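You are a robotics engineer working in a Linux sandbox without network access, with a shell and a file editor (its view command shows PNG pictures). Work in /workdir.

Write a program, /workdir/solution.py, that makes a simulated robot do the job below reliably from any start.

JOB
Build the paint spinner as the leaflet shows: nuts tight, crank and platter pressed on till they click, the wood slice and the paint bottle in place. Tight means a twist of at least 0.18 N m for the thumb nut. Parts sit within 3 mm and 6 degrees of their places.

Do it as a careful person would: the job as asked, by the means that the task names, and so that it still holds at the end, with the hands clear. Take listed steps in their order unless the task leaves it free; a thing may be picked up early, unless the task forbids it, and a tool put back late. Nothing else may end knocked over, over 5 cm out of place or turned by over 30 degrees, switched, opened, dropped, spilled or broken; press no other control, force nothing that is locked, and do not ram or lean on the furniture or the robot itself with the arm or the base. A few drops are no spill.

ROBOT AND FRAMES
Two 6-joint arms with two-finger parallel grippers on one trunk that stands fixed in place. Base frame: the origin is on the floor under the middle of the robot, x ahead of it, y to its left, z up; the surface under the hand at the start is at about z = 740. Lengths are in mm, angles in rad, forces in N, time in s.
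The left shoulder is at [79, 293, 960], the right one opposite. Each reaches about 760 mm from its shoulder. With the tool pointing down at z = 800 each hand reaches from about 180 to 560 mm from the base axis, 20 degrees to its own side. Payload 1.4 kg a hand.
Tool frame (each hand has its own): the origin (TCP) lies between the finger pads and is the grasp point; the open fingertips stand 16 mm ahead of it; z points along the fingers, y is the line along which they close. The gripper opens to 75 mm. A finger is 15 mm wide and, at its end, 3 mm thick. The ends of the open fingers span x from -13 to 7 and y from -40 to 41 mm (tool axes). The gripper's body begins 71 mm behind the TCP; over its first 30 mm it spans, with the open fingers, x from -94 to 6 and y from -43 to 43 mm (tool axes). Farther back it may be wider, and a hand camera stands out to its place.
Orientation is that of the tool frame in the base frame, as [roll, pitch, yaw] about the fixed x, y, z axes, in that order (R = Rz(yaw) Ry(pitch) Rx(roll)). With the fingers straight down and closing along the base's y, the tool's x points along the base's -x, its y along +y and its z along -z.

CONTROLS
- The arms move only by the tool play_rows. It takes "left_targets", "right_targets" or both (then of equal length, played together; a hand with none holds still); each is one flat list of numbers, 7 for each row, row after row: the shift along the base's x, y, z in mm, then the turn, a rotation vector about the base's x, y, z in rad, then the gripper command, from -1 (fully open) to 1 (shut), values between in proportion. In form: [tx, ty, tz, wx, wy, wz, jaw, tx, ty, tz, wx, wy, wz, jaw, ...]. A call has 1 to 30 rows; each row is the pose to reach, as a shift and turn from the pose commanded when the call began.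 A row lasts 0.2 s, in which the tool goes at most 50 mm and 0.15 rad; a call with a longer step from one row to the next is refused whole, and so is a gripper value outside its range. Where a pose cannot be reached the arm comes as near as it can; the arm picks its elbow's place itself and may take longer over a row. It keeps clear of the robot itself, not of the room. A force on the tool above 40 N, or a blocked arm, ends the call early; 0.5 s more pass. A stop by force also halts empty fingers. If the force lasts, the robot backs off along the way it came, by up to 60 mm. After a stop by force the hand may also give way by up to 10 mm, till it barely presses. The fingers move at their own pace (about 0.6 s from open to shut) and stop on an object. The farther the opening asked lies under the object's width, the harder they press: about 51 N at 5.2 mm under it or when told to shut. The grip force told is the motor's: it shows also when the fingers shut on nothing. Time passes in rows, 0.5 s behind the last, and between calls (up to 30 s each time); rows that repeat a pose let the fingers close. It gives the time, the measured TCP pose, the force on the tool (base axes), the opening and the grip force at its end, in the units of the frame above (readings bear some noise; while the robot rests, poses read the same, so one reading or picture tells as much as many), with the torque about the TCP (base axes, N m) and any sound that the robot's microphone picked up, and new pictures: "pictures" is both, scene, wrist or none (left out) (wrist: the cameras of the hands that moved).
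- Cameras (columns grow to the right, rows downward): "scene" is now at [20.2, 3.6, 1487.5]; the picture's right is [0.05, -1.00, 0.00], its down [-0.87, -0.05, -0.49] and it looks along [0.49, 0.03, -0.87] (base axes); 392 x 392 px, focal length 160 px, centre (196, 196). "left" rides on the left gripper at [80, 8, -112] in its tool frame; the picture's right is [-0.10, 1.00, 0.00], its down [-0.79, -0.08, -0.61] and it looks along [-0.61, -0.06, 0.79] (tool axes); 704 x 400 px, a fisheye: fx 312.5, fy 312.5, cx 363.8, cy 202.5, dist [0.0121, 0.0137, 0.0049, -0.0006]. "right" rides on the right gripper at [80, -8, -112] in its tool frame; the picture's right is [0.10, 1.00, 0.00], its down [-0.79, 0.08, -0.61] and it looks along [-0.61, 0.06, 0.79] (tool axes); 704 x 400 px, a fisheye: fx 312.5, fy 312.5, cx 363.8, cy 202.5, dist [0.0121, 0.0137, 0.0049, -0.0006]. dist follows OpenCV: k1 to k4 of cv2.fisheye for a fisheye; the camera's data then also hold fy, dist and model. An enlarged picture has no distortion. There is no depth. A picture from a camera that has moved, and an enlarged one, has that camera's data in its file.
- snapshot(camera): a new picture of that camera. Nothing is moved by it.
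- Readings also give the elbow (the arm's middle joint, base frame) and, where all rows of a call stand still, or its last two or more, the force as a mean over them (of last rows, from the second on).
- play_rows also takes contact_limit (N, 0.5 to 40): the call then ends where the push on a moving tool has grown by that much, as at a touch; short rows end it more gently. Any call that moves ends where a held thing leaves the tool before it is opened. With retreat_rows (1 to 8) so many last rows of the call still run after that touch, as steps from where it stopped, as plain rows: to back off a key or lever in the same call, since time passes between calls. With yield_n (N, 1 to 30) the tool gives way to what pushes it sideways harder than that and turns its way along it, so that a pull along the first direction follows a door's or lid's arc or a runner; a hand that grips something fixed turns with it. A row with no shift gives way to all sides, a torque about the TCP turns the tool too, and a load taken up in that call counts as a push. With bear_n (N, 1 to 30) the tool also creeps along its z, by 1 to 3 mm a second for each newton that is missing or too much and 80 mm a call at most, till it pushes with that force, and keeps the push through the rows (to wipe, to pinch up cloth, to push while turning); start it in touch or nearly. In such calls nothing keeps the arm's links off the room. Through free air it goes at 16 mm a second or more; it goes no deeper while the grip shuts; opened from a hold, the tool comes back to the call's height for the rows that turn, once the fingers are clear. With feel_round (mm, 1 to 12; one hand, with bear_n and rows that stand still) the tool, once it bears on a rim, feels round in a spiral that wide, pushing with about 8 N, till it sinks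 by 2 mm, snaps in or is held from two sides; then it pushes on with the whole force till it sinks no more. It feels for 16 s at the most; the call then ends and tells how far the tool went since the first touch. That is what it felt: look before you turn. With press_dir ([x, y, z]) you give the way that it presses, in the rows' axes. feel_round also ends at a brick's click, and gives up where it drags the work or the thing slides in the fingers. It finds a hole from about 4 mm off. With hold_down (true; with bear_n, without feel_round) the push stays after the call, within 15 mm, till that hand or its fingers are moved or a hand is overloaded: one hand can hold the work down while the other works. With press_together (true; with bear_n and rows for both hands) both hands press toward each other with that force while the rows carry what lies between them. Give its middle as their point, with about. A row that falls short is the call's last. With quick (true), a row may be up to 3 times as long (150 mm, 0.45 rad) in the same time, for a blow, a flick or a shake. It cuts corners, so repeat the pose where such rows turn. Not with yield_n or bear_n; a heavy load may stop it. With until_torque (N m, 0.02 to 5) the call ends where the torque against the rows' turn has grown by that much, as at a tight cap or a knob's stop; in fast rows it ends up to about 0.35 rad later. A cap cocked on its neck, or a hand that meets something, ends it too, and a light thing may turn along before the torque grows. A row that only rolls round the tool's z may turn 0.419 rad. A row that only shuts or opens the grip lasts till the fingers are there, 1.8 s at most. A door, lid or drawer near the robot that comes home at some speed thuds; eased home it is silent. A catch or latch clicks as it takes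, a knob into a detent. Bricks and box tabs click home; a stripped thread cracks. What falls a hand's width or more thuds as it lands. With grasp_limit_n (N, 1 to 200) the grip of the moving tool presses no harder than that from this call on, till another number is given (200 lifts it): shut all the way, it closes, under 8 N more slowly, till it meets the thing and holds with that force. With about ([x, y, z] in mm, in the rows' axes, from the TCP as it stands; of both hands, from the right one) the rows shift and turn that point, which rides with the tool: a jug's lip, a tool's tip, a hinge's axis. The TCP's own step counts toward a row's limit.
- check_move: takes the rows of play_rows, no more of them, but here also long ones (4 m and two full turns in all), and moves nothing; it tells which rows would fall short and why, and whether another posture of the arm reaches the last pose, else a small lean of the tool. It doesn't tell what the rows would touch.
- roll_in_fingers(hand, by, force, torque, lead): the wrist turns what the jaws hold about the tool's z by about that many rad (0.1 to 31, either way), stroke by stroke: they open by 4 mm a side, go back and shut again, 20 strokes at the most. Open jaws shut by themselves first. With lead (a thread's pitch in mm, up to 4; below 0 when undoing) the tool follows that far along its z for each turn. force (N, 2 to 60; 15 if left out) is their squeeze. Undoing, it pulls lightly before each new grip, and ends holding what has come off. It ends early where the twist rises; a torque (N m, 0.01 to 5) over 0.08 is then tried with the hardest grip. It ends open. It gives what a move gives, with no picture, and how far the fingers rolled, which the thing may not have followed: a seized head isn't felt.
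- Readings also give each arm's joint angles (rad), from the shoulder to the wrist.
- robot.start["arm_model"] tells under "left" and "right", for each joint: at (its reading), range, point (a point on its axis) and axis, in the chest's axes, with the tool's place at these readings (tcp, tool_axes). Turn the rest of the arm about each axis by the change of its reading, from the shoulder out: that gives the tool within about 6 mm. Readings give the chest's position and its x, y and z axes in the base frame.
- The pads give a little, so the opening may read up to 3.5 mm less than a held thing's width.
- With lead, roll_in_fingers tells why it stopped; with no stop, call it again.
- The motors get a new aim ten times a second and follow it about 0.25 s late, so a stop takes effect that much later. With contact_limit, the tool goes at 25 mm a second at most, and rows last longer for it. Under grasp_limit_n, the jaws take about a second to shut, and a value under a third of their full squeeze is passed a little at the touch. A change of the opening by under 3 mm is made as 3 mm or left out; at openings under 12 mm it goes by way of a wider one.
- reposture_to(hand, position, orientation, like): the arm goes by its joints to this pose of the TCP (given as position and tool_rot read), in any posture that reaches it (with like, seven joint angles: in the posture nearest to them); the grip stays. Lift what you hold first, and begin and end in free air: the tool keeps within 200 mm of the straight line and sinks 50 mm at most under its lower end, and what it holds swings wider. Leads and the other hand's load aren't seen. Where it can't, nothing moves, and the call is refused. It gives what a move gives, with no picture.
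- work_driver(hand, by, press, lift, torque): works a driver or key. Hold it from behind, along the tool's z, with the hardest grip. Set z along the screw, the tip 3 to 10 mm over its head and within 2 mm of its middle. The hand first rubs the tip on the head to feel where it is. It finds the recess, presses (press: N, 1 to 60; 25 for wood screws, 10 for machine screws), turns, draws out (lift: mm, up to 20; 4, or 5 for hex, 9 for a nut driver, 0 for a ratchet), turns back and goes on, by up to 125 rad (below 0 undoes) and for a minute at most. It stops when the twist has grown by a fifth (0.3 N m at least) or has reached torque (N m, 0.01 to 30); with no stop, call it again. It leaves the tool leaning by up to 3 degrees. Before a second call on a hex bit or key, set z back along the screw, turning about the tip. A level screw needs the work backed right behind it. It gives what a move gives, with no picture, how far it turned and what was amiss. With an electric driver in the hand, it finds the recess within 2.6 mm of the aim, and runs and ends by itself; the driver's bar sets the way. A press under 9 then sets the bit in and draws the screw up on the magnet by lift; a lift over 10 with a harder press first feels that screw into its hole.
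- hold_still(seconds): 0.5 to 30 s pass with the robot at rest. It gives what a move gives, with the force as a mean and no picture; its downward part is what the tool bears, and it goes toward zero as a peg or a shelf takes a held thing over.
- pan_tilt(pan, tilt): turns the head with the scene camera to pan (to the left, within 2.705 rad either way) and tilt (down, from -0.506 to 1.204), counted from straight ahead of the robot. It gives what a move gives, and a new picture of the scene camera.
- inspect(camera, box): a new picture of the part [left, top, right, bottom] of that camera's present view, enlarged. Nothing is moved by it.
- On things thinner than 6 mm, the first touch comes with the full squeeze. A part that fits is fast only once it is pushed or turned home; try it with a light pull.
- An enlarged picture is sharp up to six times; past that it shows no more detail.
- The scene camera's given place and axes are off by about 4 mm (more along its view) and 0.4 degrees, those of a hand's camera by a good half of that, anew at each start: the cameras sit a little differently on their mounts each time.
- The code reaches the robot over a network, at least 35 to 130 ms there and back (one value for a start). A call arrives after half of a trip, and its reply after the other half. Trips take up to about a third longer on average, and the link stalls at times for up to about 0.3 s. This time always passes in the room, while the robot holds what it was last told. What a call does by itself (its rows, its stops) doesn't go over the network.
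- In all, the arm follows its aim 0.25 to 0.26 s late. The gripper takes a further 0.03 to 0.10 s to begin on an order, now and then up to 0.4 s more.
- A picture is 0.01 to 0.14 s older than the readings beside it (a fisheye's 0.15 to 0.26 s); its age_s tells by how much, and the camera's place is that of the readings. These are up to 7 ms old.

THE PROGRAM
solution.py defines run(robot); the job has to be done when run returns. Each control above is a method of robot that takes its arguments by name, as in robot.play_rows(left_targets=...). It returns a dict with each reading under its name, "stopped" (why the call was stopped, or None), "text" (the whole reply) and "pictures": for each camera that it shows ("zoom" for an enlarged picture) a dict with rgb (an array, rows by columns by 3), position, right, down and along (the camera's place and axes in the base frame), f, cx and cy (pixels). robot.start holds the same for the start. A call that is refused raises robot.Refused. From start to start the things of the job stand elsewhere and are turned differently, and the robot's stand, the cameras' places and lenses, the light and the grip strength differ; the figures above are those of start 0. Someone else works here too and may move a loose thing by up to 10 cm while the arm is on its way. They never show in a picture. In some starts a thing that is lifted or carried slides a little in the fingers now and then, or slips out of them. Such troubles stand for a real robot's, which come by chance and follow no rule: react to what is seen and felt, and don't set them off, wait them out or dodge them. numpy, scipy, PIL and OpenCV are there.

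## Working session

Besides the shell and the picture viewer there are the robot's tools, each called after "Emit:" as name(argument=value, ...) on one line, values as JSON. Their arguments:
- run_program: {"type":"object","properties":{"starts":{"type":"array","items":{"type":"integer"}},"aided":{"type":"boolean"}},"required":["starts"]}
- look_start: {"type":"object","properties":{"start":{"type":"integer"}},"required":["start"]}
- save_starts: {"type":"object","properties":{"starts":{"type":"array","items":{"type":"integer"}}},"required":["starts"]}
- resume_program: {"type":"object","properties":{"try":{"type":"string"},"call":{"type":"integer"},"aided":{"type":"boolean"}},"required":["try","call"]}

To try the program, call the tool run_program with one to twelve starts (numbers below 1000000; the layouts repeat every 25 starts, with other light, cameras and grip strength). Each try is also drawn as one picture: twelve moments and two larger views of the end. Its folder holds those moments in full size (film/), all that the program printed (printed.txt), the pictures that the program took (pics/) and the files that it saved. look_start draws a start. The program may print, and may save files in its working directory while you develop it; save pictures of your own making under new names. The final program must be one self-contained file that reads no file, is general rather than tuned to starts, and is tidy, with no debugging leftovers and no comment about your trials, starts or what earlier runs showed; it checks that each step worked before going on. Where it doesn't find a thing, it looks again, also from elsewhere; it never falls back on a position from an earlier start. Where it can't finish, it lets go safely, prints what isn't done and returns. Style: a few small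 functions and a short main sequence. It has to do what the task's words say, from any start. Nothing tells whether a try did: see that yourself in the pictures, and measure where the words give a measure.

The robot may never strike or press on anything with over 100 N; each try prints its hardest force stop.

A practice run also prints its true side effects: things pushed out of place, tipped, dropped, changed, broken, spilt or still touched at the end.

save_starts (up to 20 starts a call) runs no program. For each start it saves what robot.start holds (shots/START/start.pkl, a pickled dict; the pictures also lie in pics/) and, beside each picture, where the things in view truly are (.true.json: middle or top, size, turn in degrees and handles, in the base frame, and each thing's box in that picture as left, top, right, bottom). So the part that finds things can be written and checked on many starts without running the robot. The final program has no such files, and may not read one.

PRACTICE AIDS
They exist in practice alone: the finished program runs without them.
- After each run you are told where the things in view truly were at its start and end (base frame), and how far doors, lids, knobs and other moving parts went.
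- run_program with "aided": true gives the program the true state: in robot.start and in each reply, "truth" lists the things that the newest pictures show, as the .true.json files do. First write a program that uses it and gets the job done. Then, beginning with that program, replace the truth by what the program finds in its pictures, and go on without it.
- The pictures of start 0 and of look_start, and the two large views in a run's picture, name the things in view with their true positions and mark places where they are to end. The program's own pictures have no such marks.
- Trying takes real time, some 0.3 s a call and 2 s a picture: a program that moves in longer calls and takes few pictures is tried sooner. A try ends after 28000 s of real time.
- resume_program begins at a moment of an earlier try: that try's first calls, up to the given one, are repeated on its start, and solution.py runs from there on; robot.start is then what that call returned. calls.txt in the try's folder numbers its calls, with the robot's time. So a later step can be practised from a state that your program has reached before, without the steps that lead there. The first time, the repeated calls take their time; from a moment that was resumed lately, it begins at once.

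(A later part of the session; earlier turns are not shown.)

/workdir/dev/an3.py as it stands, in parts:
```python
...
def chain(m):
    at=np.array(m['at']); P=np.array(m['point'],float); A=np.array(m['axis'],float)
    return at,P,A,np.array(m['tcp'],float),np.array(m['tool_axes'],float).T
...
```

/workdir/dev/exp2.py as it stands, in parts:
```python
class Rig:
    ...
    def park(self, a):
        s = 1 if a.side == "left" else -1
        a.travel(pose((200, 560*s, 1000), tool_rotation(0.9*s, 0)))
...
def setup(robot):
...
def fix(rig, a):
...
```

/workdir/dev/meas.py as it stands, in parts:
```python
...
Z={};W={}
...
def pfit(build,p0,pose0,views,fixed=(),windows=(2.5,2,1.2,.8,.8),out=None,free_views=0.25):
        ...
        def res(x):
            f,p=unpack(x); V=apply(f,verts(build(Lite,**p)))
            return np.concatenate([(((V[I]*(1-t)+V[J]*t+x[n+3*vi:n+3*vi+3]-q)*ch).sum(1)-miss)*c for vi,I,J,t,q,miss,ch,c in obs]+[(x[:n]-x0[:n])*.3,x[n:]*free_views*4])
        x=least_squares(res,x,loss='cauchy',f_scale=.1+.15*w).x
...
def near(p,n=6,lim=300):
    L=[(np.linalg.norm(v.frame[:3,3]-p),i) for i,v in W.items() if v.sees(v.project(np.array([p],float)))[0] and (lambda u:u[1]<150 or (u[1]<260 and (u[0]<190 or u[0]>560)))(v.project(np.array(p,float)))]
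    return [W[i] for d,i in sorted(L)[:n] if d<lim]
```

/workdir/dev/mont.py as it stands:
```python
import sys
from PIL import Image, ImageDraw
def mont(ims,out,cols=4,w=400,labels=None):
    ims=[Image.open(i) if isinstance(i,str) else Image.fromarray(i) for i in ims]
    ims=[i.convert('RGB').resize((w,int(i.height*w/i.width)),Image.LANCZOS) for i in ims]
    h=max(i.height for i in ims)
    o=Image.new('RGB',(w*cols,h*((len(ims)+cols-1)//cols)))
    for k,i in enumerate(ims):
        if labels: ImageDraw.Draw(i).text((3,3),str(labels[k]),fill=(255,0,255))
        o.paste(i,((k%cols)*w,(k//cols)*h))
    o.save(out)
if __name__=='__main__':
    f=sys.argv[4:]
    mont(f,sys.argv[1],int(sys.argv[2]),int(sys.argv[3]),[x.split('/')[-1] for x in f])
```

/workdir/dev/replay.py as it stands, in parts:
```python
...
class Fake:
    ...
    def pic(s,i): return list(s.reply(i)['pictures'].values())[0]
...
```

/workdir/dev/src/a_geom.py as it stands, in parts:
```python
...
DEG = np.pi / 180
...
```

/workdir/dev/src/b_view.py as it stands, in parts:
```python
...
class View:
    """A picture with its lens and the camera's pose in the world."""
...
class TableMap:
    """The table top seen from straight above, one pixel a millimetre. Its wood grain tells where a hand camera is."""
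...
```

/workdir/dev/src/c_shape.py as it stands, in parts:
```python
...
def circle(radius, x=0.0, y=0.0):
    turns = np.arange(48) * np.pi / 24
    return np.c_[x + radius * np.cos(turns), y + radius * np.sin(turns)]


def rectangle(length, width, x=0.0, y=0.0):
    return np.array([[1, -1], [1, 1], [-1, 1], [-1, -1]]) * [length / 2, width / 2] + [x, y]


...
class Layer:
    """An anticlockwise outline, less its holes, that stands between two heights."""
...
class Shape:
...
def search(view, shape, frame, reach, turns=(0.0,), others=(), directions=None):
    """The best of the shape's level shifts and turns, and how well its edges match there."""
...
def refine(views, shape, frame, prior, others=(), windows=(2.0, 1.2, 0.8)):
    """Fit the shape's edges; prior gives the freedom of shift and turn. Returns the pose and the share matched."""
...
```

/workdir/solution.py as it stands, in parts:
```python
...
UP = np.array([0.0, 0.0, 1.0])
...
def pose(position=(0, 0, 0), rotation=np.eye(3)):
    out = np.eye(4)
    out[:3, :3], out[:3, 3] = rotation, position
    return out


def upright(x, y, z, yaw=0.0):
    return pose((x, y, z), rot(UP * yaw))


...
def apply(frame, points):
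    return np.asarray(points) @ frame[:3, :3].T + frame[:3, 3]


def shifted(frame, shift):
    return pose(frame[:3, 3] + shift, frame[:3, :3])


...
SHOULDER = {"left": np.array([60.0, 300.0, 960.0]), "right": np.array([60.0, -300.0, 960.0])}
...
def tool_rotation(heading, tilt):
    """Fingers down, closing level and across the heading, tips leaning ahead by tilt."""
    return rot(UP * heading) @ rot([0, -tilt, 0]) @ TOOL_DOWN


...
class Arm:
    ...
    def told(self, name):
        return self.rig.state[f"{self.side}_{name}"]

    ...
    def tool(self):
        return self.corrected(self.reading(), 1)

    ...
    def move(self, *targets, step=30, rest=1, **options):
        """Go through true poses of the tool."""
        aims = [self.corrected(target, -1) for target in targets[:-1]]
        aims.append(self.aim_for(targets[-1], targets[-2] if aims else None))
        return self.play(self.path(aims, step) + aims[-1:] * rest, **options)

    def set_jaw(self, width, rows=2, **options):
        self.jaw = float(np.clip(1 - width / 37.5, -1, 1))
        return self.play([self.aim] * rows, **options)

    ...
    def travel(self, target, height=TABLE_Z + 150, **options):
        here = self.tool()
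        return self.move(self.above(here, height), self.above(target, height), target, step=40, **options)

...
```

View /tmp/o.png

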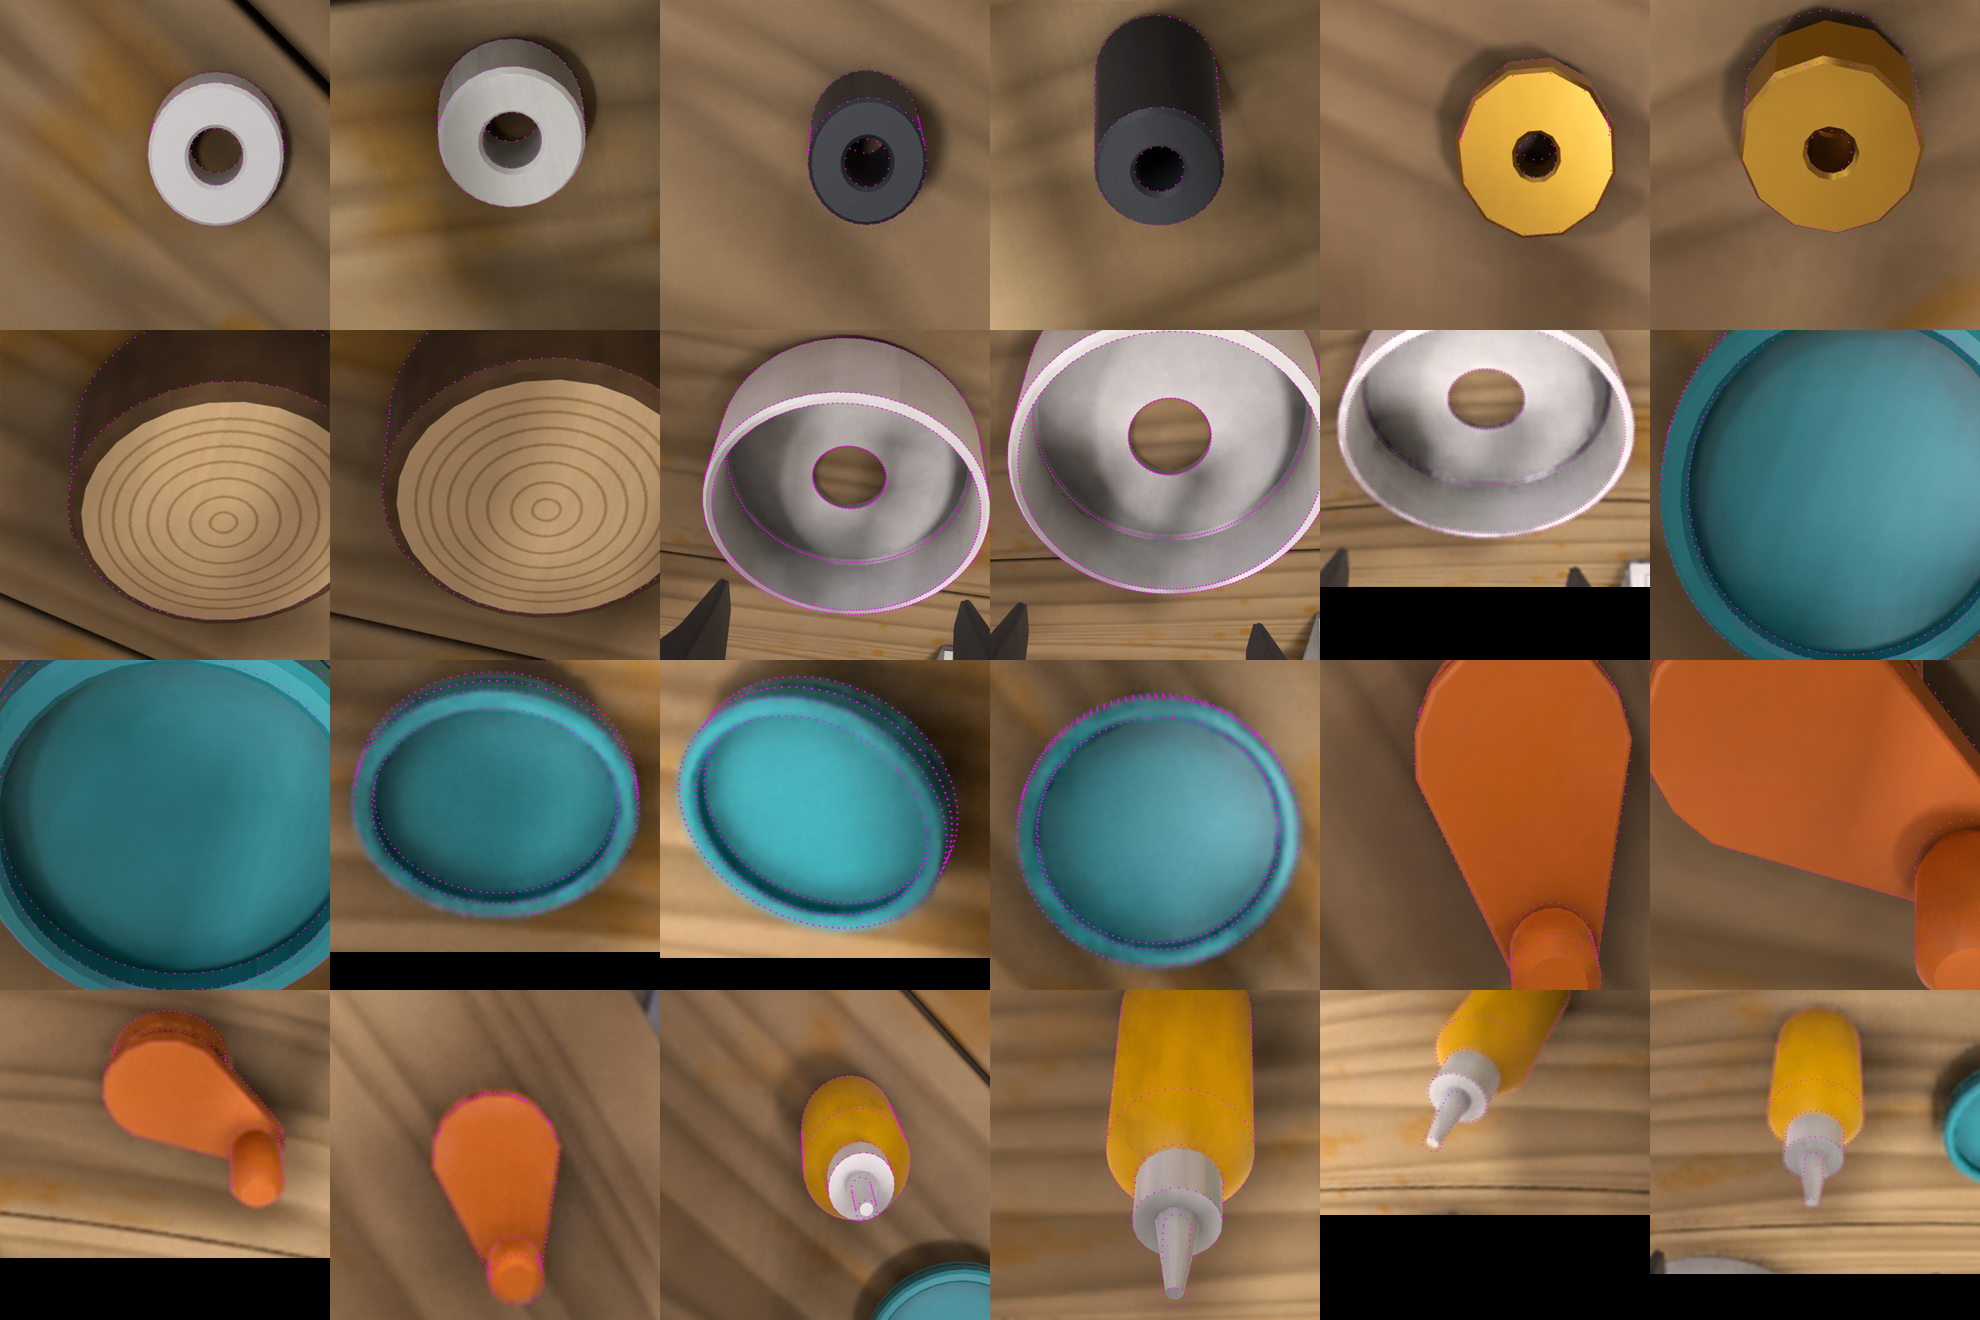

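```bash
cd /workdir; cat > /tmp/m8.py <<'E'
exec(open('dev/meas.py').read())
ims=[]
def base(L,l,w,h,y,s1,a1,a2,a3,s2,wx,wy,wr,wd,ra,rs,ta,ts,h1,h2,h3,hs,tp):
    o=[L(0.5,wd,rectangle(l,w)),L(wd,h,rectangle(l,w),circle(wr,wx,wy))]
    for x,r,t,H in((s1,rs,ts,hs),(a1,ra,ta,h1),(a2,ra,ta,h2),(a3,ra,ta,h3),(s2,rs,ts,hs)):
        o+=[L(h,H-tp,circle(r,x,y)),L(H-.3,H,circle(t,x,y))]
    return o
vs=[Z[i] for i in (40,43,46,49,52,55,113,116,119,122,125,128)]+[W[i] for i in (39,42,48,51,54,112,118,121,124,127)]
ims+=pfit(base,dict(l=280,w=134,h=18,y=5,s1=-122,a1=-60.5,a2=6,a3=48,s2=122,wx=112,wy=-43,wr=15,wd=4,ra=4,rs=3,ta=2.3,ts=2,h1=45,h2=45,h3=45,hs=61,tp=3),(505,-15,-94*DEG),vs,free_views=1.5,windows=(2,1.5,1.2,.8))[:12]
def cover(L,l,w,h,s1,a1,a2,a3,s2,rs,r1,r2,r3,rc,H):
    return [L(.5,h,rectangle(l,w),circle(rs,s1),circle(r1,a1),circle(r2,a2),circle(r3,a3),circle(rs,s2)),L(h,H,circle(rc,a3),circle(r3,a3))]
vs=[Z[i] for i in (58,61,64,67,131,134,137,140)]+[W[i] for i in (57,60,63,66,130,133,136,139)]
ims+=pfit(cover,dict(l=272,w=42,h=7.5,s1=-122,a1=-60.5,a2=6,a3=48,s2=122,rs=4,r1=10,r2=10,r3=10,rc=15,H=11.5),(377,13,-89*DEG),vs,free_views=1.5)[:8]
mont(ims,'/tmp/o.png',5,390)
E
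python /tmp/m8.py
```

```text
[505.7  -15.95] -94.0 {'l': 284.01, 'w': 135.6, 'h': 15.78, 'y': 5.31, 's1': -123.88, 'a1': -61.11, 'a2': 6.54, 'a3': 49.11, 's2': 123.63, 'wx': 113.44, 'wy': -43.45, 'wr': 15.05, 'wd': 0.81, 'ra': 3.96, 'rs': 2.88, 'ta': 2.55, 'ts': 1.99, 'h1': 44.03, 'h2': 44.13, 'h3': 43.75, 'hs': 59.52, 'tp': 2.81} view shifts 5.59
[377.28  13.2 ] -88.5 {'l': 272.39, 'w': 41.89, 'h': 7.36, 's1': -122.36, 'a1': -60.19, 'a2': 6.45, 'a3': 48.76, 's2': 122.19, 'rs': 3.7, 'r1': 9.82, 'r2': 9.78, 'r3': 9.83, 'rc': 14.83, 'H': 10.82} view shifts 1.23
```

View /tmp/o.png

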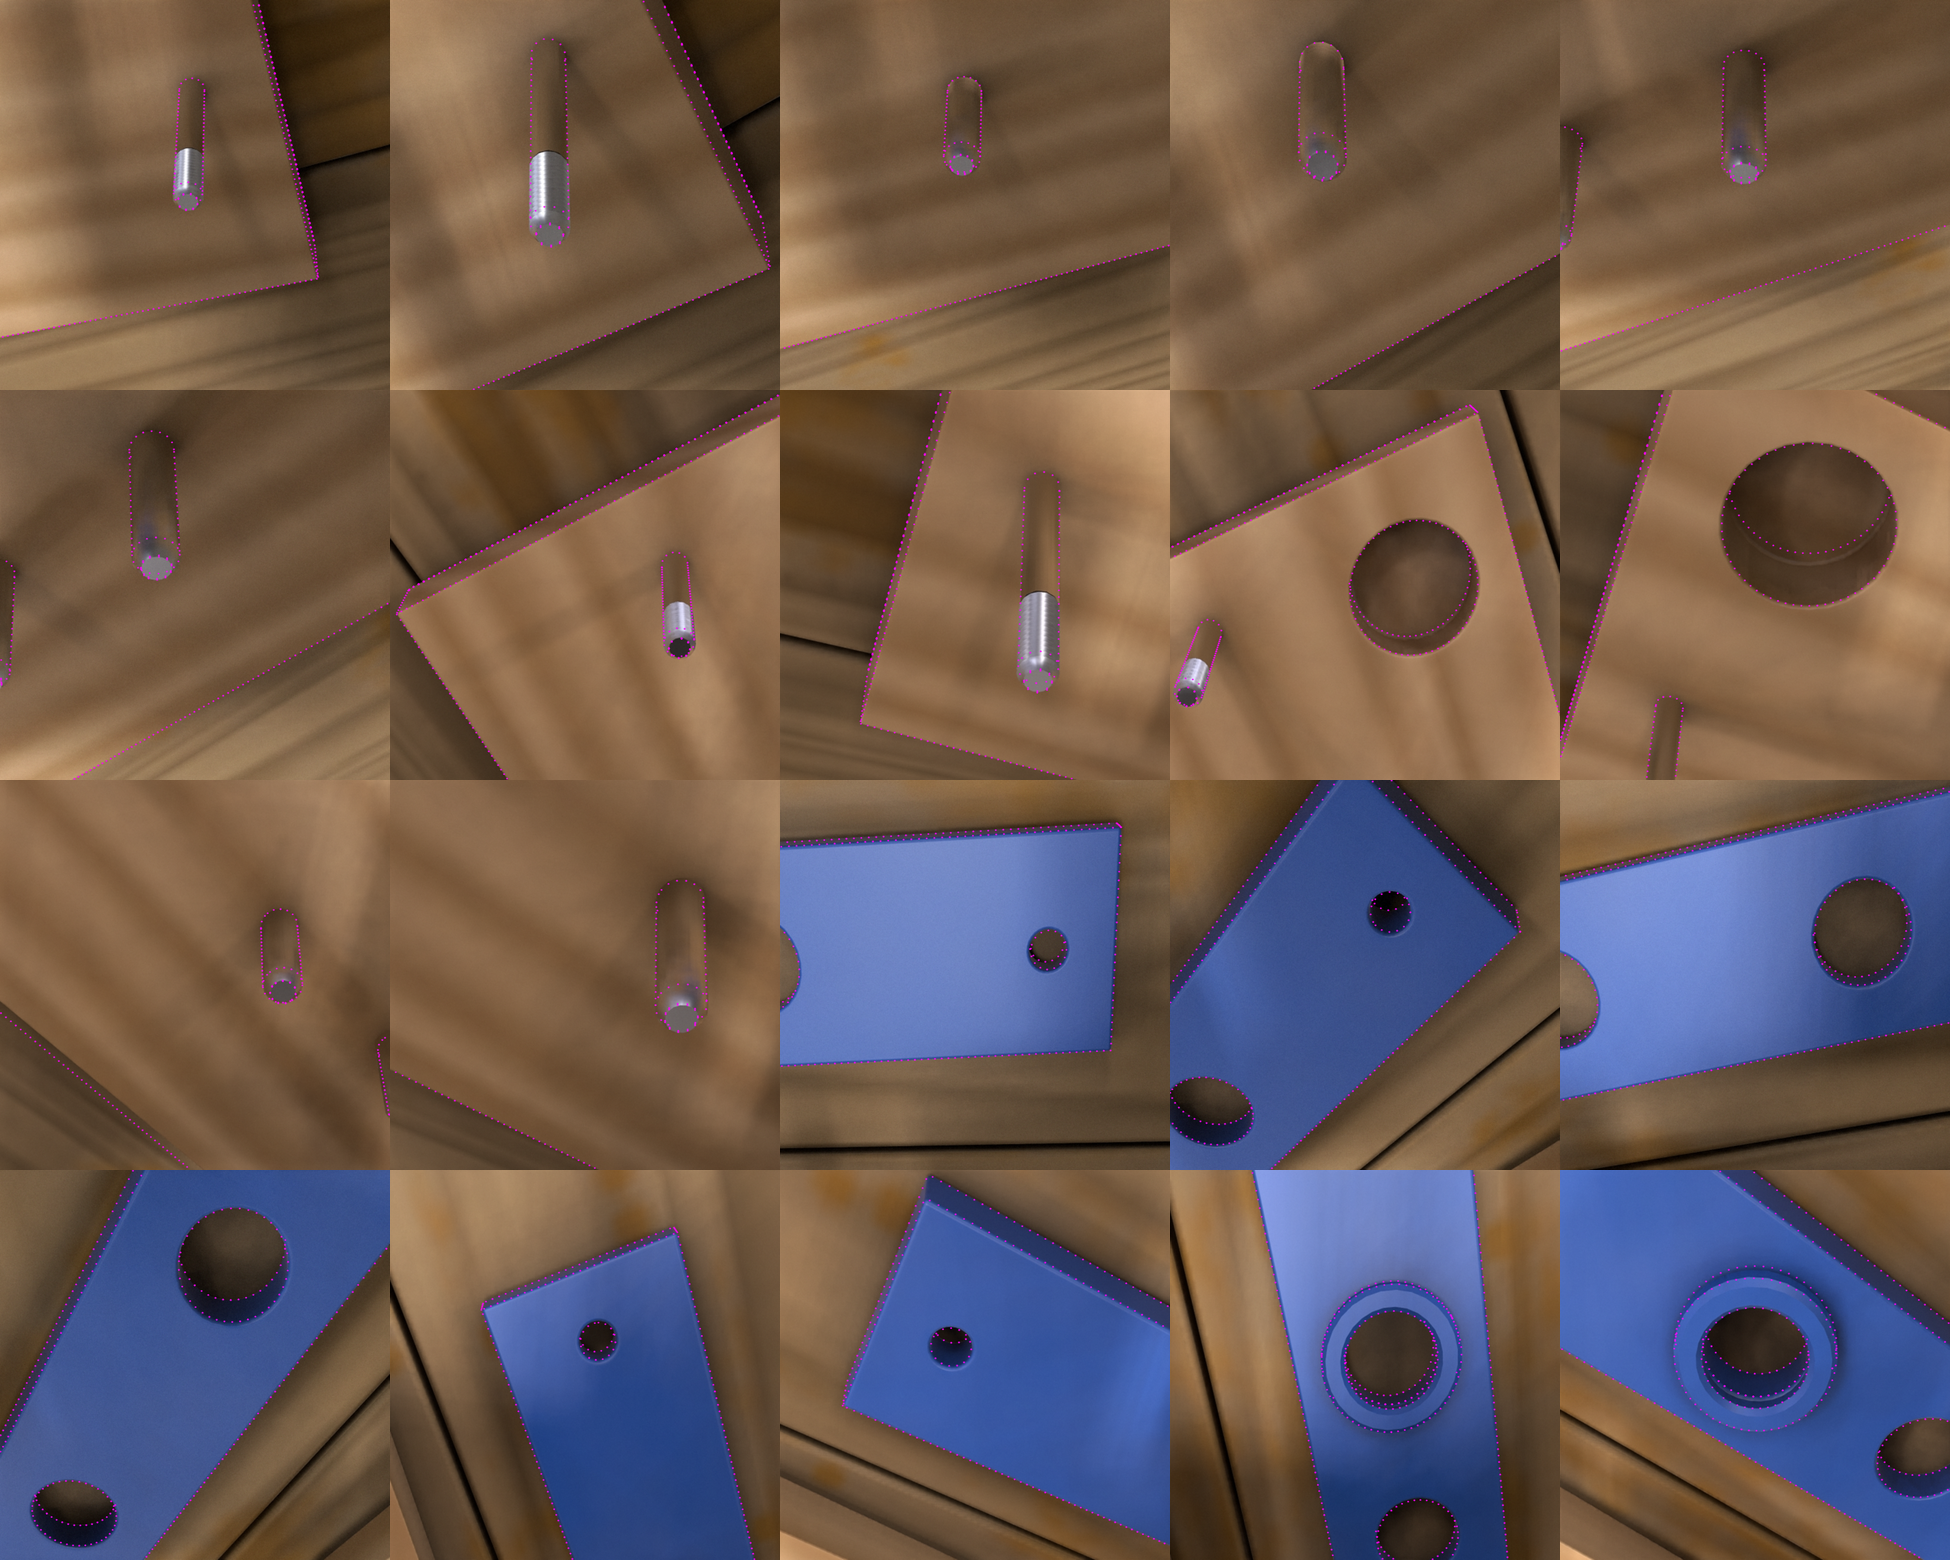

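```bash
cd /workdir; sed -i 's/x\[n:\]\*free_views\*4\]/np.tile(x[n:]*free_views*4\/30,900)]/' dev/meas.py; sed -i 's/free_views=1.5,windows/fixed=("l","w"),free_views=.5,windows/; s/free_views=1.5)/free_views=.5)/' /tmp/m8.py; python /tmp/m8.py
cat > /tmp/m7.py <<'E'
exec(open('dev/meas.py').read())
ims=[]
def go(b,p,c,yaw,zs,n=4,keep=3,**k):
    return pfit(b,p,(*c,yaw*DEG),[Z[i] for i in zs]+near([*c,750],n),free_views=.7,**k)[:keep]
ring=lambda L,r,h,bore:[L(0.8,h,circle(r),circle(bore))]
ims+=go(ring,dict(r=11,h=7.2,bore=4.4),(438,371),0,(16,19),keep=0)
ims+=go(ring,dict(r=9,h=21.2,bore=3.5),(460.5,287),0,(22,25),keep=0)
ims+=go(ring,dict(r=12.8,h=12.2,bore=3.3),(483.3,-437.3),0,(83,86),keep=0)
ims+=go(lambda L,r,h,rt,H:[L(1,h,circle(r)),L(H-.1,H,circle(rt))],dict(r=24,h=14.5,rt=22.5,H=16),(648,-153),0,(101,104),keep=2)
ims+=go(lambda L,r,ri,h,fl,bore:[L(0.8,h,circle(r),circle(ri)),L(0.8,fl,circle(ri),circle(bore))],dict(r=54,ri=51,h=34.5,fl=3,bore=15.5),(633,-368),0,(95,98),keep=2)
ims+=go(lambda L,r,ri,h,fl,lo,hub:[L(fl,h,circle(r),circle(ri)),L(lo,fl,circle(r)),L(0,lo,circle(hub))],dict(r=29,ri=25,h=20.4,fl=16,lo=12,hub=18),(482,-224.5),0,(107,110),n=8,keep=10,fixed=('hub',))
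def crank(L,r,r2,d,lo,h,rh,H,hub):
    o=np.vstack([circle(r)[10:39],circle(r2,d)[38:],circle(r2,d)[:11]])
    return [L(0.8,lo,circle(hub)),L(lo,h,o),L(h,H,circle(rh,d))]
ims+=go(crank,dict(r=18,r2=8,d=32,lo=13,h=19,rh=7.5,H=38,hub=17),(344-11*np.cos(67*DEG),-215-11*np.sin(67*DEG)),67,(77,80),n=8,keep=10)
ims+=go(lambda L,r,h,rc,h0,h1,rn,H:[L(1,h,circle(r)),L(h0,h1,circle(rc)),L(h1,H,circle(rn))],dict(r=14,h=46,rc=7.5,h0=52,h1=62,rn=2,H=78),(456,-296),0,(89,92),keep=0)
mont(ims,'/tmp/o.png',6,330)
E
python /tmp/m7.py
```

```text
[504.83 -14.68] -94.0 {'l': 280.0, 'w': 134.0, 'h': 17.53, 'y': 5.13, 's1': -122.21, 'a1': -60.33, 'a2': 6.41, 'a3': 48.47, 's2': 121.95, 'wx': 111.88, 'wy': -42.98, 'wr': 14.86, 'wd': 2.22, 'ra': 3.9, 'rs': 2.83, 'ta': 2.52, 'ts': 1.98, 'h1': 45.55, 'h2': 45.63, 'h3': 45.32, 'hs': 60.83, 'tp': 2.75} view shifts 1.22
[377.29  13.19] -88.5 {'l': 272.44, 'w': 41.93, 'h': 7.43, 's1': -122.38, 'a1': -60.15, 'a2': 6.48, 'a3': 48.81, 's2': 122.2, 'rs': 3.73, 'r1': 9.84, 'r2': 9.79, 'r3': 9.85, 'rc': 14.84, 'H': 10.87} view shifts 0.43
[438.22 371.48] 0.4 {'r': 11.09, 'h': 7.18, 'bore': 4.32} view shifts 0.13
[460.38 287.3 ] 2.6 {'r': 8.93, 'h': 21.02, 'bore': 3.34} view shifts 0.95
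[ 483.72 -437.55] 2.5 {'r': 12.37, 'h': 12.21, 'bore': 3.15} view shifts 0.15
[ 648.39 -152.65] 0.1 {'r': 23.81, 'h': 14.54, 'rt': 21.96, 'H': 16.14} view shifts 0.19
[ 634.43 -368.85] -1.4 {'r': 54.86, 'ri': 51.54, 'h': 32.26, 'fl': 0.82, 'bore': 15.82} view shifts 1.25
[ 482.34 -223.68] 1.2 {'r': 28.92, 'ri': 24.99, 'h': 19.85, 'fl': 16.31, 'lo': 12.66, 'hub': 18.0} view shifts 0.34
[ 339.62 -225.93] 67.1 {'r': 17.63, 'r2': 8.61, 'd': 31.17, 'lo': 13.73, 'h': 18.06, 'rh': 7.27, 'H': 36.89, 'hub': 17.38} view shifts 0.27
[ 456.31 -295.7 ] 15.5 {'r': 14.0, 'h': 44.03, 'rc': 8.14, 'h0': 51.23, 'h1': 61.85, 'rn': 2.47, 'H': 77.19} view shifts 0.35
```

View /tmp/o.png

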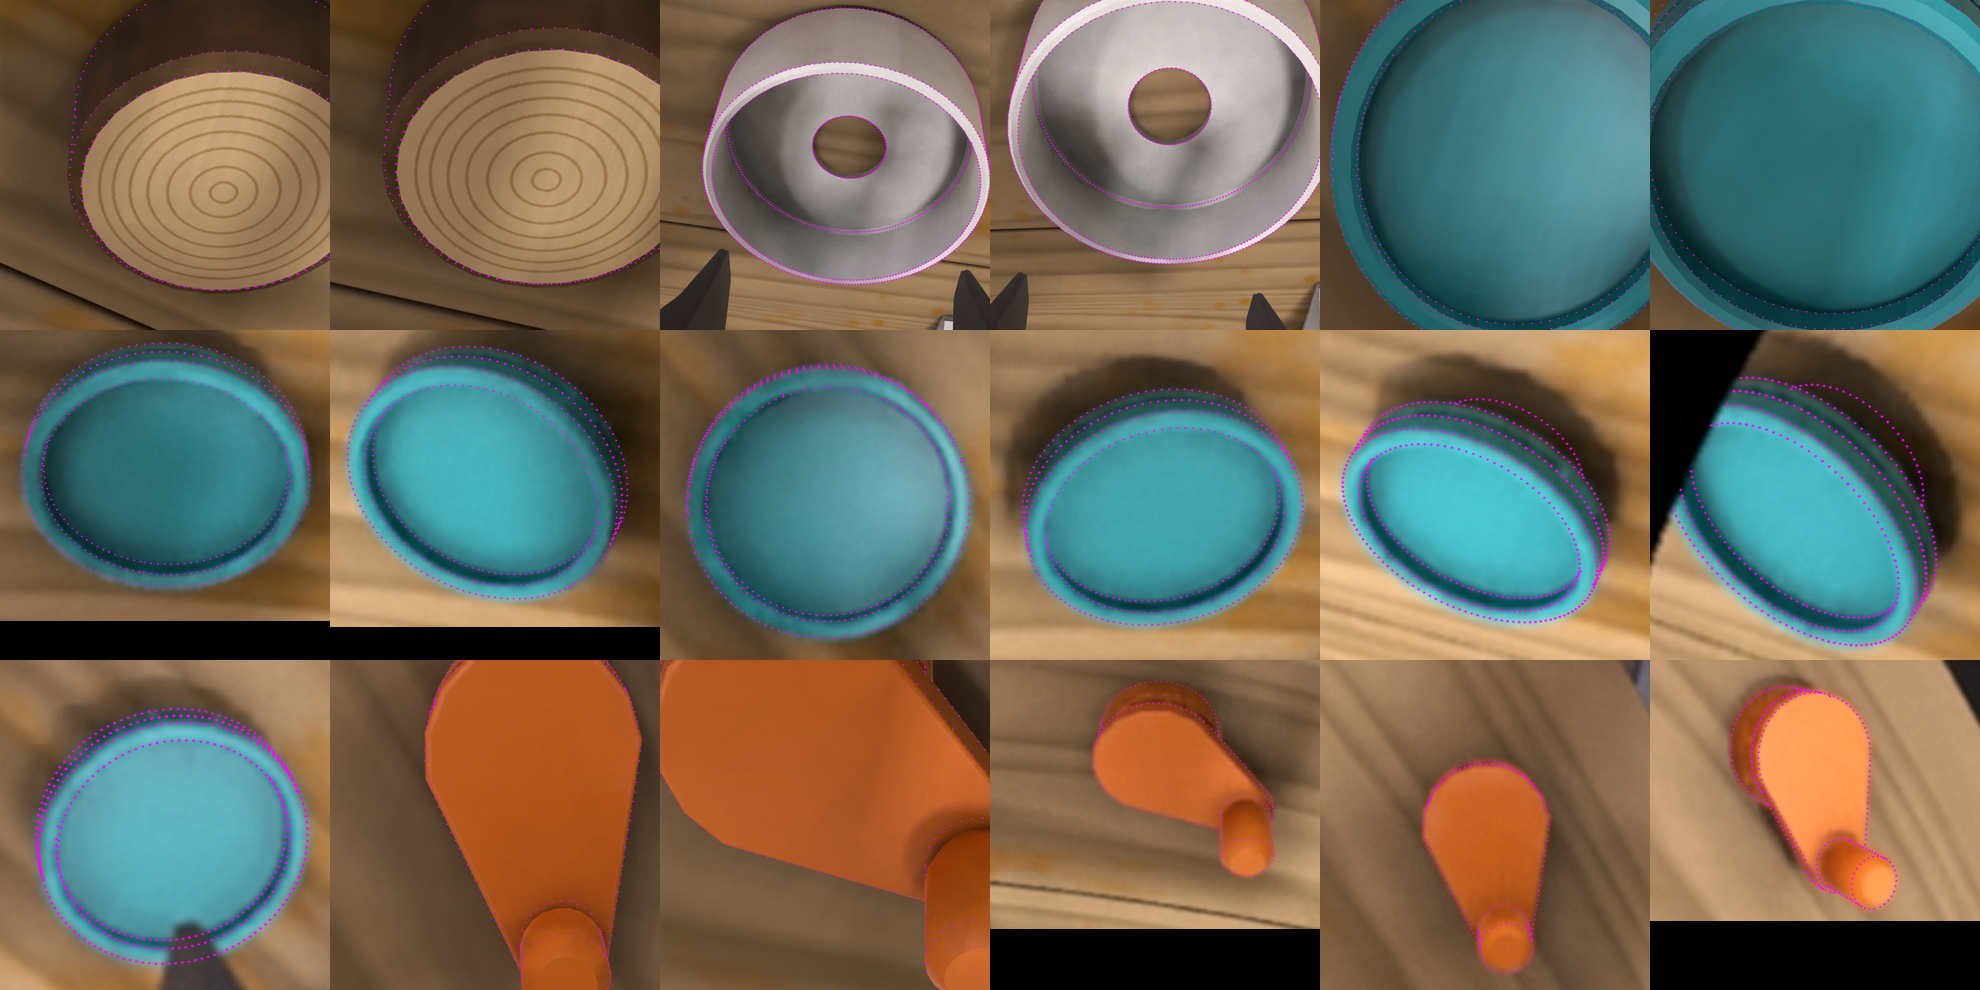

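```bash
cd /workdir; cat > dev/src/d_parts.py <<'E'


# ---------------------------------------------------------------- the kit (outlines stop short of the bevels)

BOARD_TOP, ROW_Y, WELL = 18.0, 5.0, (112.0, -43.0)
STUDS, AXLES = (-122.0, 122.0), (-60.2, 6.4, 48.5)


def gear(teeth, height):
    pitch = 1.75 * teeth
    flank = (pitch - 4.5, 2.3), (pitch - 0.4, 2.4), (pitch + 2.85, 0.7)
    return Shape(Layer(0.4, 9.6, cog(teeth, *flank)), Layer(9.6, height - 0.8, circle(8.9), circle(4.25)))


def pin(x, radius, tip, height):
    return Layer(BOARD_TOP, height - 2.7, circle(radius, x, ROW_Y)), Layer(height - 0.2, height, circle(tip, x, ROW_Y))


def make_shapes():
    pins = [pin(x, 2.9, 2.0, 61.0) for x in STUDS] + [pin(x, 3.95, 2.5, 45.6) for x in AXLES]
    holes = [circle(3.75, x) for x in STUDS] + [circle(9.8, x) for x in AXLES]
    crank_arm = np.vstack([circle(17.7)[10:39], circle(8.6, 31.4)[38:], circle(8.6, 31.4)[:11]])
    return {
        "base": Shape(Layer(0.5, 17.5, rectangle(280, 134), circle(14.9, *WELL)), *itertools.chain(*pins)),
        "washer": Shape(Layer(0.8, 7.2, circle(11), circle(4.35))),
        "large gear": gear(24, 38),
        "medium gear": gear(14, 21),
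        "small gear": gear(10, 38),
        "sleeve": Shape(Layer(0.8, 21.2, circle(8.95), circle(3.35))),
        "cover": Shape(Layer(0.5, 7.5, rectangle(272, 42), *holes), Layer(7.5, 11.1, circle(14.9, AXLES[2]), holes[-1])),
        "nut": Shape(Layer(0.8, 12.2, circle(12.6), circle(3.15))),
        "crank": Shape(Layer(0.8, 13.5, circle(17.5)), Layer(13.5, 18.3, crank_arm), Layer(18.3, 37, circle(7.3, 31.4))),
        "guard": Shape(Layer(0.8, 34.2, circle(53.9), circle(50.8)), Layer(0.8, 2.4, circle(50.8), circle(15.6))),
        "platter": Shape(Layer(16.5, 20.1, circle(28.9), circle(25)), Layer(13, 16.5, circle(28.9)), Layer(0.8, 13, circle(13))),
        "wood slice": Shape(Layer(1.2, 14.5, circle(23.8)), Layer(15.5, 16, circle(22))),
        "bottle": Shape(Layer(1, 44, circle(14)), Layer(51.2, 61.8, circle(8.1)), Layer(61.8, 77.5, circle(2.4))),
    }
E
cat > /tmp/x.py <<'E'

def run(robot):
    rig = setup(robot); SH = make_shapes()
    b = [t for t in robot.start["truth"] if t["name"] == "spinner base"][0]; B = upright(*b["centre"][:2], 740, b["yaw"]*DEG)
    sc, B = search(rig.map.view, SH["base"], B, 15); B, share = refine([rig.map.view], SH["base"], B, ON_TABLE)
    r, side, x = min((np.linalg.norm((apply(B, [x, 5, 0]) - SHOULDER[s])[:2]), s, x) for s in SHOULDER for x in STUDS)
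    a = rig.arms[side]; p = apply(B, [x, 5, 34]); d = p - SHOULDER[side]
    R = tool_rotation(np.arctan2(d[1], d[0]), max(0, (r-480)/3.8*DEG)); goal = pose(p - R @ [0, 0, 10], R)
    a.set_jaw(30); a.travel(shifted(goal, -R[:, 2]*50)); fix(rig, a)
    a.move(shifted(goal, -R[:, 2]*35)); fix(rig, a); a.move(goal); fix(rig, a); print("at", a.tool()[:3, 3] - goal[:3, 3])
    r = a.set_jaw(0, 5); print(r["text"][:600]); fix(rig, a)
    for k in range(1, 7):
        r = a.move(shifted(goal, [-20*k, 0, 0]), step=5); print(a.tool()[:3, 3] - goal[:3, 3], a.told("contact_force"), a.told("moment"))
        if r["stopped"]: break
    fix(rig, a); a.set_jaw(30); a.move(shifted(a.tool(), UP*60)); rig.park(a)
E
mk(){ cat dev/src/{a_geom,b_view,c_shape,d_parts,e_arm}.py dev/exp2.py $1 dev/devlog.py > solution.py; }; mk /tmp/x.py
```

```text
(no output)
```

Emit:
run_program(starts=[3,16], aided=true)

```text
start 3: the program ran to its end; ended at 46 s after 32 calls; force stops 0; side effects: none; picture: runs/009_start3/film.png
truly, at the start (base frame, mm): spinner base middle [628.0, -23.0, 770.0], turned -97.0 degrees; thick washer middle [501.0, 168.0, 744.0], turned 1.0 degrees; large gear middle [675.0, 269.0, 759.0], turned 83.0 degrees; thick washer middle [562.0, 393.0, 744.0], turned -118.0 degrees; medium gear middle [565.0, 172.0, 750.0], turned -82.0 degrees; thick washer middle [715.0, 352.0, 744.0], turned -38.0 degrees; small gear middle [535.0, 295.0, 759.0], turned 107.0 degrees; spacer sleeve middle [409.0, 246.0, 751.0], turned -54.0 degrees; spacer sleeve middle [669.0, 192.0, 751.0], turned 147.0 degrees; gear cover middle [441.0, -17.0, 746.0], turned 111.0 degrees; splash guard middle [657.0, -272.0, 757.0], turned 143.0 degrees; bare wood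 slice middle [542.0, -501.0, 748.0], turned -3.0 degrees; paint dropper bottle middle [443.0, -307.0, 779.0], turned 138.0 degrees; thumb nut middle [588.0, -403.0, 746.0], turned -134.0 degrees; thumb nut middle [603.0, -516.0, 746.0], turned 173.0 degrees; crank middle [448.0, -405.0, 759.0], turned -62.0 degrees
truly, at the end (base frame, mm): spinner base middle [564.0, -35.0, 770.0], turned -121.0 degrees; thick washer middle [501.0, 168.0, 744.0], turned 1.0 degrees; large gear middle [675.0, 269.0, 759.0], turned 83.0 degrees; thick washer middle [562.0, 393.0, 744.0], turned -118.0 degrees; medium gear middle [565.0, 172.0, 750.0], turned -82.0 degrees; thick washer middle [715.0, 352.0, 744.0], turned -38.0 degrees; small gear middle [535.0, 295.0, 759.0], turned 107.0 degrees; spacer sleeve middle [409.0, 246.0, 751.0], turned -54.0 degrees; gear cover middle [410.0, -8.0, 746.0], turned 92.0 degrees; splash guard middle [657.0, -272.0, 757.0], turned 143.0 degrees; bare wood slice middle [542.0, -501.0, 748.0], turned -3.0 degrees; paint dropper bottle middle [443.0, -307.0, 779.0], turned 138.0 degrees; thumb nut middle [588.0, -403.0, 746.0], turned -134.0 degrees; thumb nut middle [603.0, -516.0, 746.0], turned 173.0 degrees; crank middle [448.0, -405.0, 759.0], turned -62.0 degrees; platter middle [517.0, -294.0, 750.0], turned 168.0 degrees
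at [2.52 0.77 3.91]
time_s: 25.9
left_position: [199.9, 560.2, 1001.1]
left_tool_rot: [3.137, 0.002, -2.248]
left_contact_force: [-0.1, -1.7, -0.7]
left_mean force: [-0.49, -0.93, -0.56]
left_moment: [0.03, 0.01, -0.04]
left_width: 75.1
left_gripper_force: 0.1
left_joint angles: [-1.051, 0.258, 0.0, 1.45, 1.431, 1.576, -0.159]
left_elbow: [103.0, 376.0, 1215.1]
right_position: [619.4, -135.6, 795.9]
right_tool_rot: [3.086, 0.57, -2.925]
right_contact_force: [-1.6, -1.4, 1.3]
right_mean force: [-1.37, -1.1, 0.71]
right_moment: [0.09, 0.05, 0.03]
right_width: 5.1
right_gripper_force: 53.7
right_joint angles: [0.276
[-7.56  1.62  5.88] [4.5, 0.4, -0.4] [0.07, 0.02, -0.03]
[-29.06   2.02   5.58] [4.0, 0.2, -0.9] [0.11, -0.07, -0.01]
[-48.86   3.42   5.28] [3.3, 0.5, -1.4] [0.07, -0.02, -0.01]
[-68.56   4.72   5.38] [4.2, -0.8, 0.2] [0.08, 0.02, 0.04]
[-89.76   3.92   5.08] [4.8, 1.0, -0.9] [0.02, -0.03, -0.04]
[-110.26    4.12    4.98] [4.3, 1.4, -1.7] [0.03, -0.01, 0.02]
real time 91, cpu 11

start 16: the program ran to its end; ended at 46 s after 32 calls; force stops 0; side effects: none; picture: runs/009_start16/film.png
truly, at the start (base frame, mm): spinner base middle [474.0, -45.0, 770.0], turned -91.0 degrees; thick washer middle [253.0, 3.0, 744.0], turned 178.0 degrees; large gear middle [282.0, 291.0, 759.0], turned -89.0 degrees; thick washer middle [610.0, -5.0, 744.0], turned -101.0 degrees; medium gear middle [398.0, 191.0, 750.0], turned 53.0 degrees; thick washer middle [269.0, 193.0, 744.0], turned 132.0 degrees; small gear middle [492.0, 269.0, 759.0], turned -123.0 degrees; spacer sleeve middle [661.0, 138.0, 751.0], turned -5.0 degrees; spacer sleeve middle [422.0, 345.0, 751.0], turned -172.0 degrees; gear cover middle [333.0, -27.0, 746.0],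 turned -77.0 degrees; splash guard middle [411.0, -393.0, 757.0], turned 177.0 degrees; bare wood slice middle [625.0, -353.0, 748.0], turned 106.0 degrees; paint dropper bottle middle [306.0, -557.0, 779.0], turned 23.0 degrees; thumb nut middle [480.0, -254.0, 746.0], turned 112.0 degrees; thumb nut middle [647.0, -418.0, 746.0], turned -131.0 degrees; crank middle [318.0, -212.0, 759.0], turned 138.0 degrees
truly, at the end (base frame, mm): spinner base middle [413.0, -46.0, 770.0], turned -114.0 degrees; thick washer middle [253.0, 3.0, 744.0], turned 178.0 degrees; large gear middle [282.0, 291.0, 759.0], turned -89.0 degrees; thick washer middle [610.0, -5.0, 744.0], turned -101.0 degrees; medium gear middle [398.0, 191.0, 750.0], turned 53.0 degrees; thick washer middle [269.0, 193.0, 744.0], turned 132.0 degrees; small gear middle [492.0, 269.0, 759.0], turned -123.0 degrees; spacer sleeve middle [422.0, 345.0, 751.0], turned -172.0 degrees; gear cover middle [299.0, -12.0, 746.0], turned -101.0 degrees; splash guard middle [411.0, -393.0, 757.0], turned 177.0 degrees; bare wood slice middle [625.0, -353.0, 748.0], turned 106.0 degrees; paint dropper bottle middle [306.0, -557.0, 779.0], turned 23.0 degrees; thumb nut middle [480.0, -254.0, 746.0], turned 112.0 degrees; thumb nut middle [647.0, -418.0, 746.0], turned -131.0 degrees; crank middle [318.0, -212.0, 759.0], turned 138.0 degrees; platter middle [608.0, -219.0, 750.0], turned -171.0 degrees
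at [-0.64  0.46 -0.32]
time_s: 26.0
left_position: [197.7, 560.1, 999.4]
left_tool_rot: [3.138, 0.003, -2.248]
left_contact_force: [-0.9, -1.0, -1.2]
left_mean force: [-0.71, -1.12, -0.86]
left_moment: [0.02, 0.01, 0.0]
left_width: 75.1
left_gripper_force: 0.2
left_joint angles: [-1.058, 0.251, 0.0, 1.464, 1.422, 1.574, -0.164]
left_elbow: [102.1, 374.0, 1215.9]
right_position: [479.6, -163.4, 781.8]
right_tool_rot: [-3.119, -0.002, -2.738]
right_contact_force: [-0.1, -1.0, 1.7]
right_mean force: [0.2, -0.48, 2.07]
right_moment: [0.2, 0.04, -0.03]
right_width: 5.2
right_gripper_force: 59.0
right_joint angles: [0.33,
[-9.17 -1.15 -0.71] [4.6, 0.0, 0.0] [0.07, 0.03, -0.05]
[-29.07   0.85  -1.01] [1.4, -0.5, 0.0] [0.17, -0.09, -0.04]
[-51.47   1.65  -1.11] [2.8, -0.7, -1.4] [0.09, -0.01, -0.05]
[-68.67   2.85  -1.31] [3.8, -0.1, -0.4] [0.08, 0.0, 0.01]
[-91.27   4.55  -1.21] [2.1, 0.2, -2.0] [0.0, -0.04, 0.03]
[-111.27    4.75   -1.21] [2.9, 0.8, -0.5] [-0.01, -0.19, 0.0]
real time 96, cpu 12
```

```bash
cd /workdir; cat >> dev/lib.py <<'E'
def tiles_of(F):
    out=[]
    for i,e in enumerate(F.log):
        if e[0]=='inspect' and e[1]['camera']=='scene': out.append(View(F.pic(i)))
        elif out: break
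    return out
E
python -c "
exec(open('dev/lib.py').read())
ims=[np.clip(TableMap(tiles_of(Fake(r))).rgb,0,255).astype(np.uint8)[::-1,::-1][80:] for r in ('runs/009_start3','runs/009_start16','runs/006_start29')]
mont(ims,'/tmp/o.png',1,1200)
ims=[]
for s in range(25):
    v=View(pickle.load(open(f'shots/{s}/start.pkl','rb'))['pictures']['scene']); g=TableMap([v]); ims.append(np.clip(g.rgb,0,255).astype(np.uint8)[::-1,::-1])
mont(ims,'/tmp/o2.png',5,400,labels=range(25))
"
```

```text
Traceback (most recent call last):
  File "<string>", line 3, in <module>
    ims=[np.clip(TableMap(tiles_of(Fake(r))).rgb,0,255).astype(np.uint8)[::-1,::-1][80:] for r in ('runs/009_start3','runs/009_start16','runs/006_start29')]
                                   ~~~~^^^
  File "/workdir/dev/replay.py", line 6, in __init__
    s.run=run; s.log,s.notes=pickle.load(open(run+'/log.pkl','rb')); s.i=0; s.files={}
               ^^^^^^^^^^^^^
ValueError: too many values to unpack (expected 2)
```

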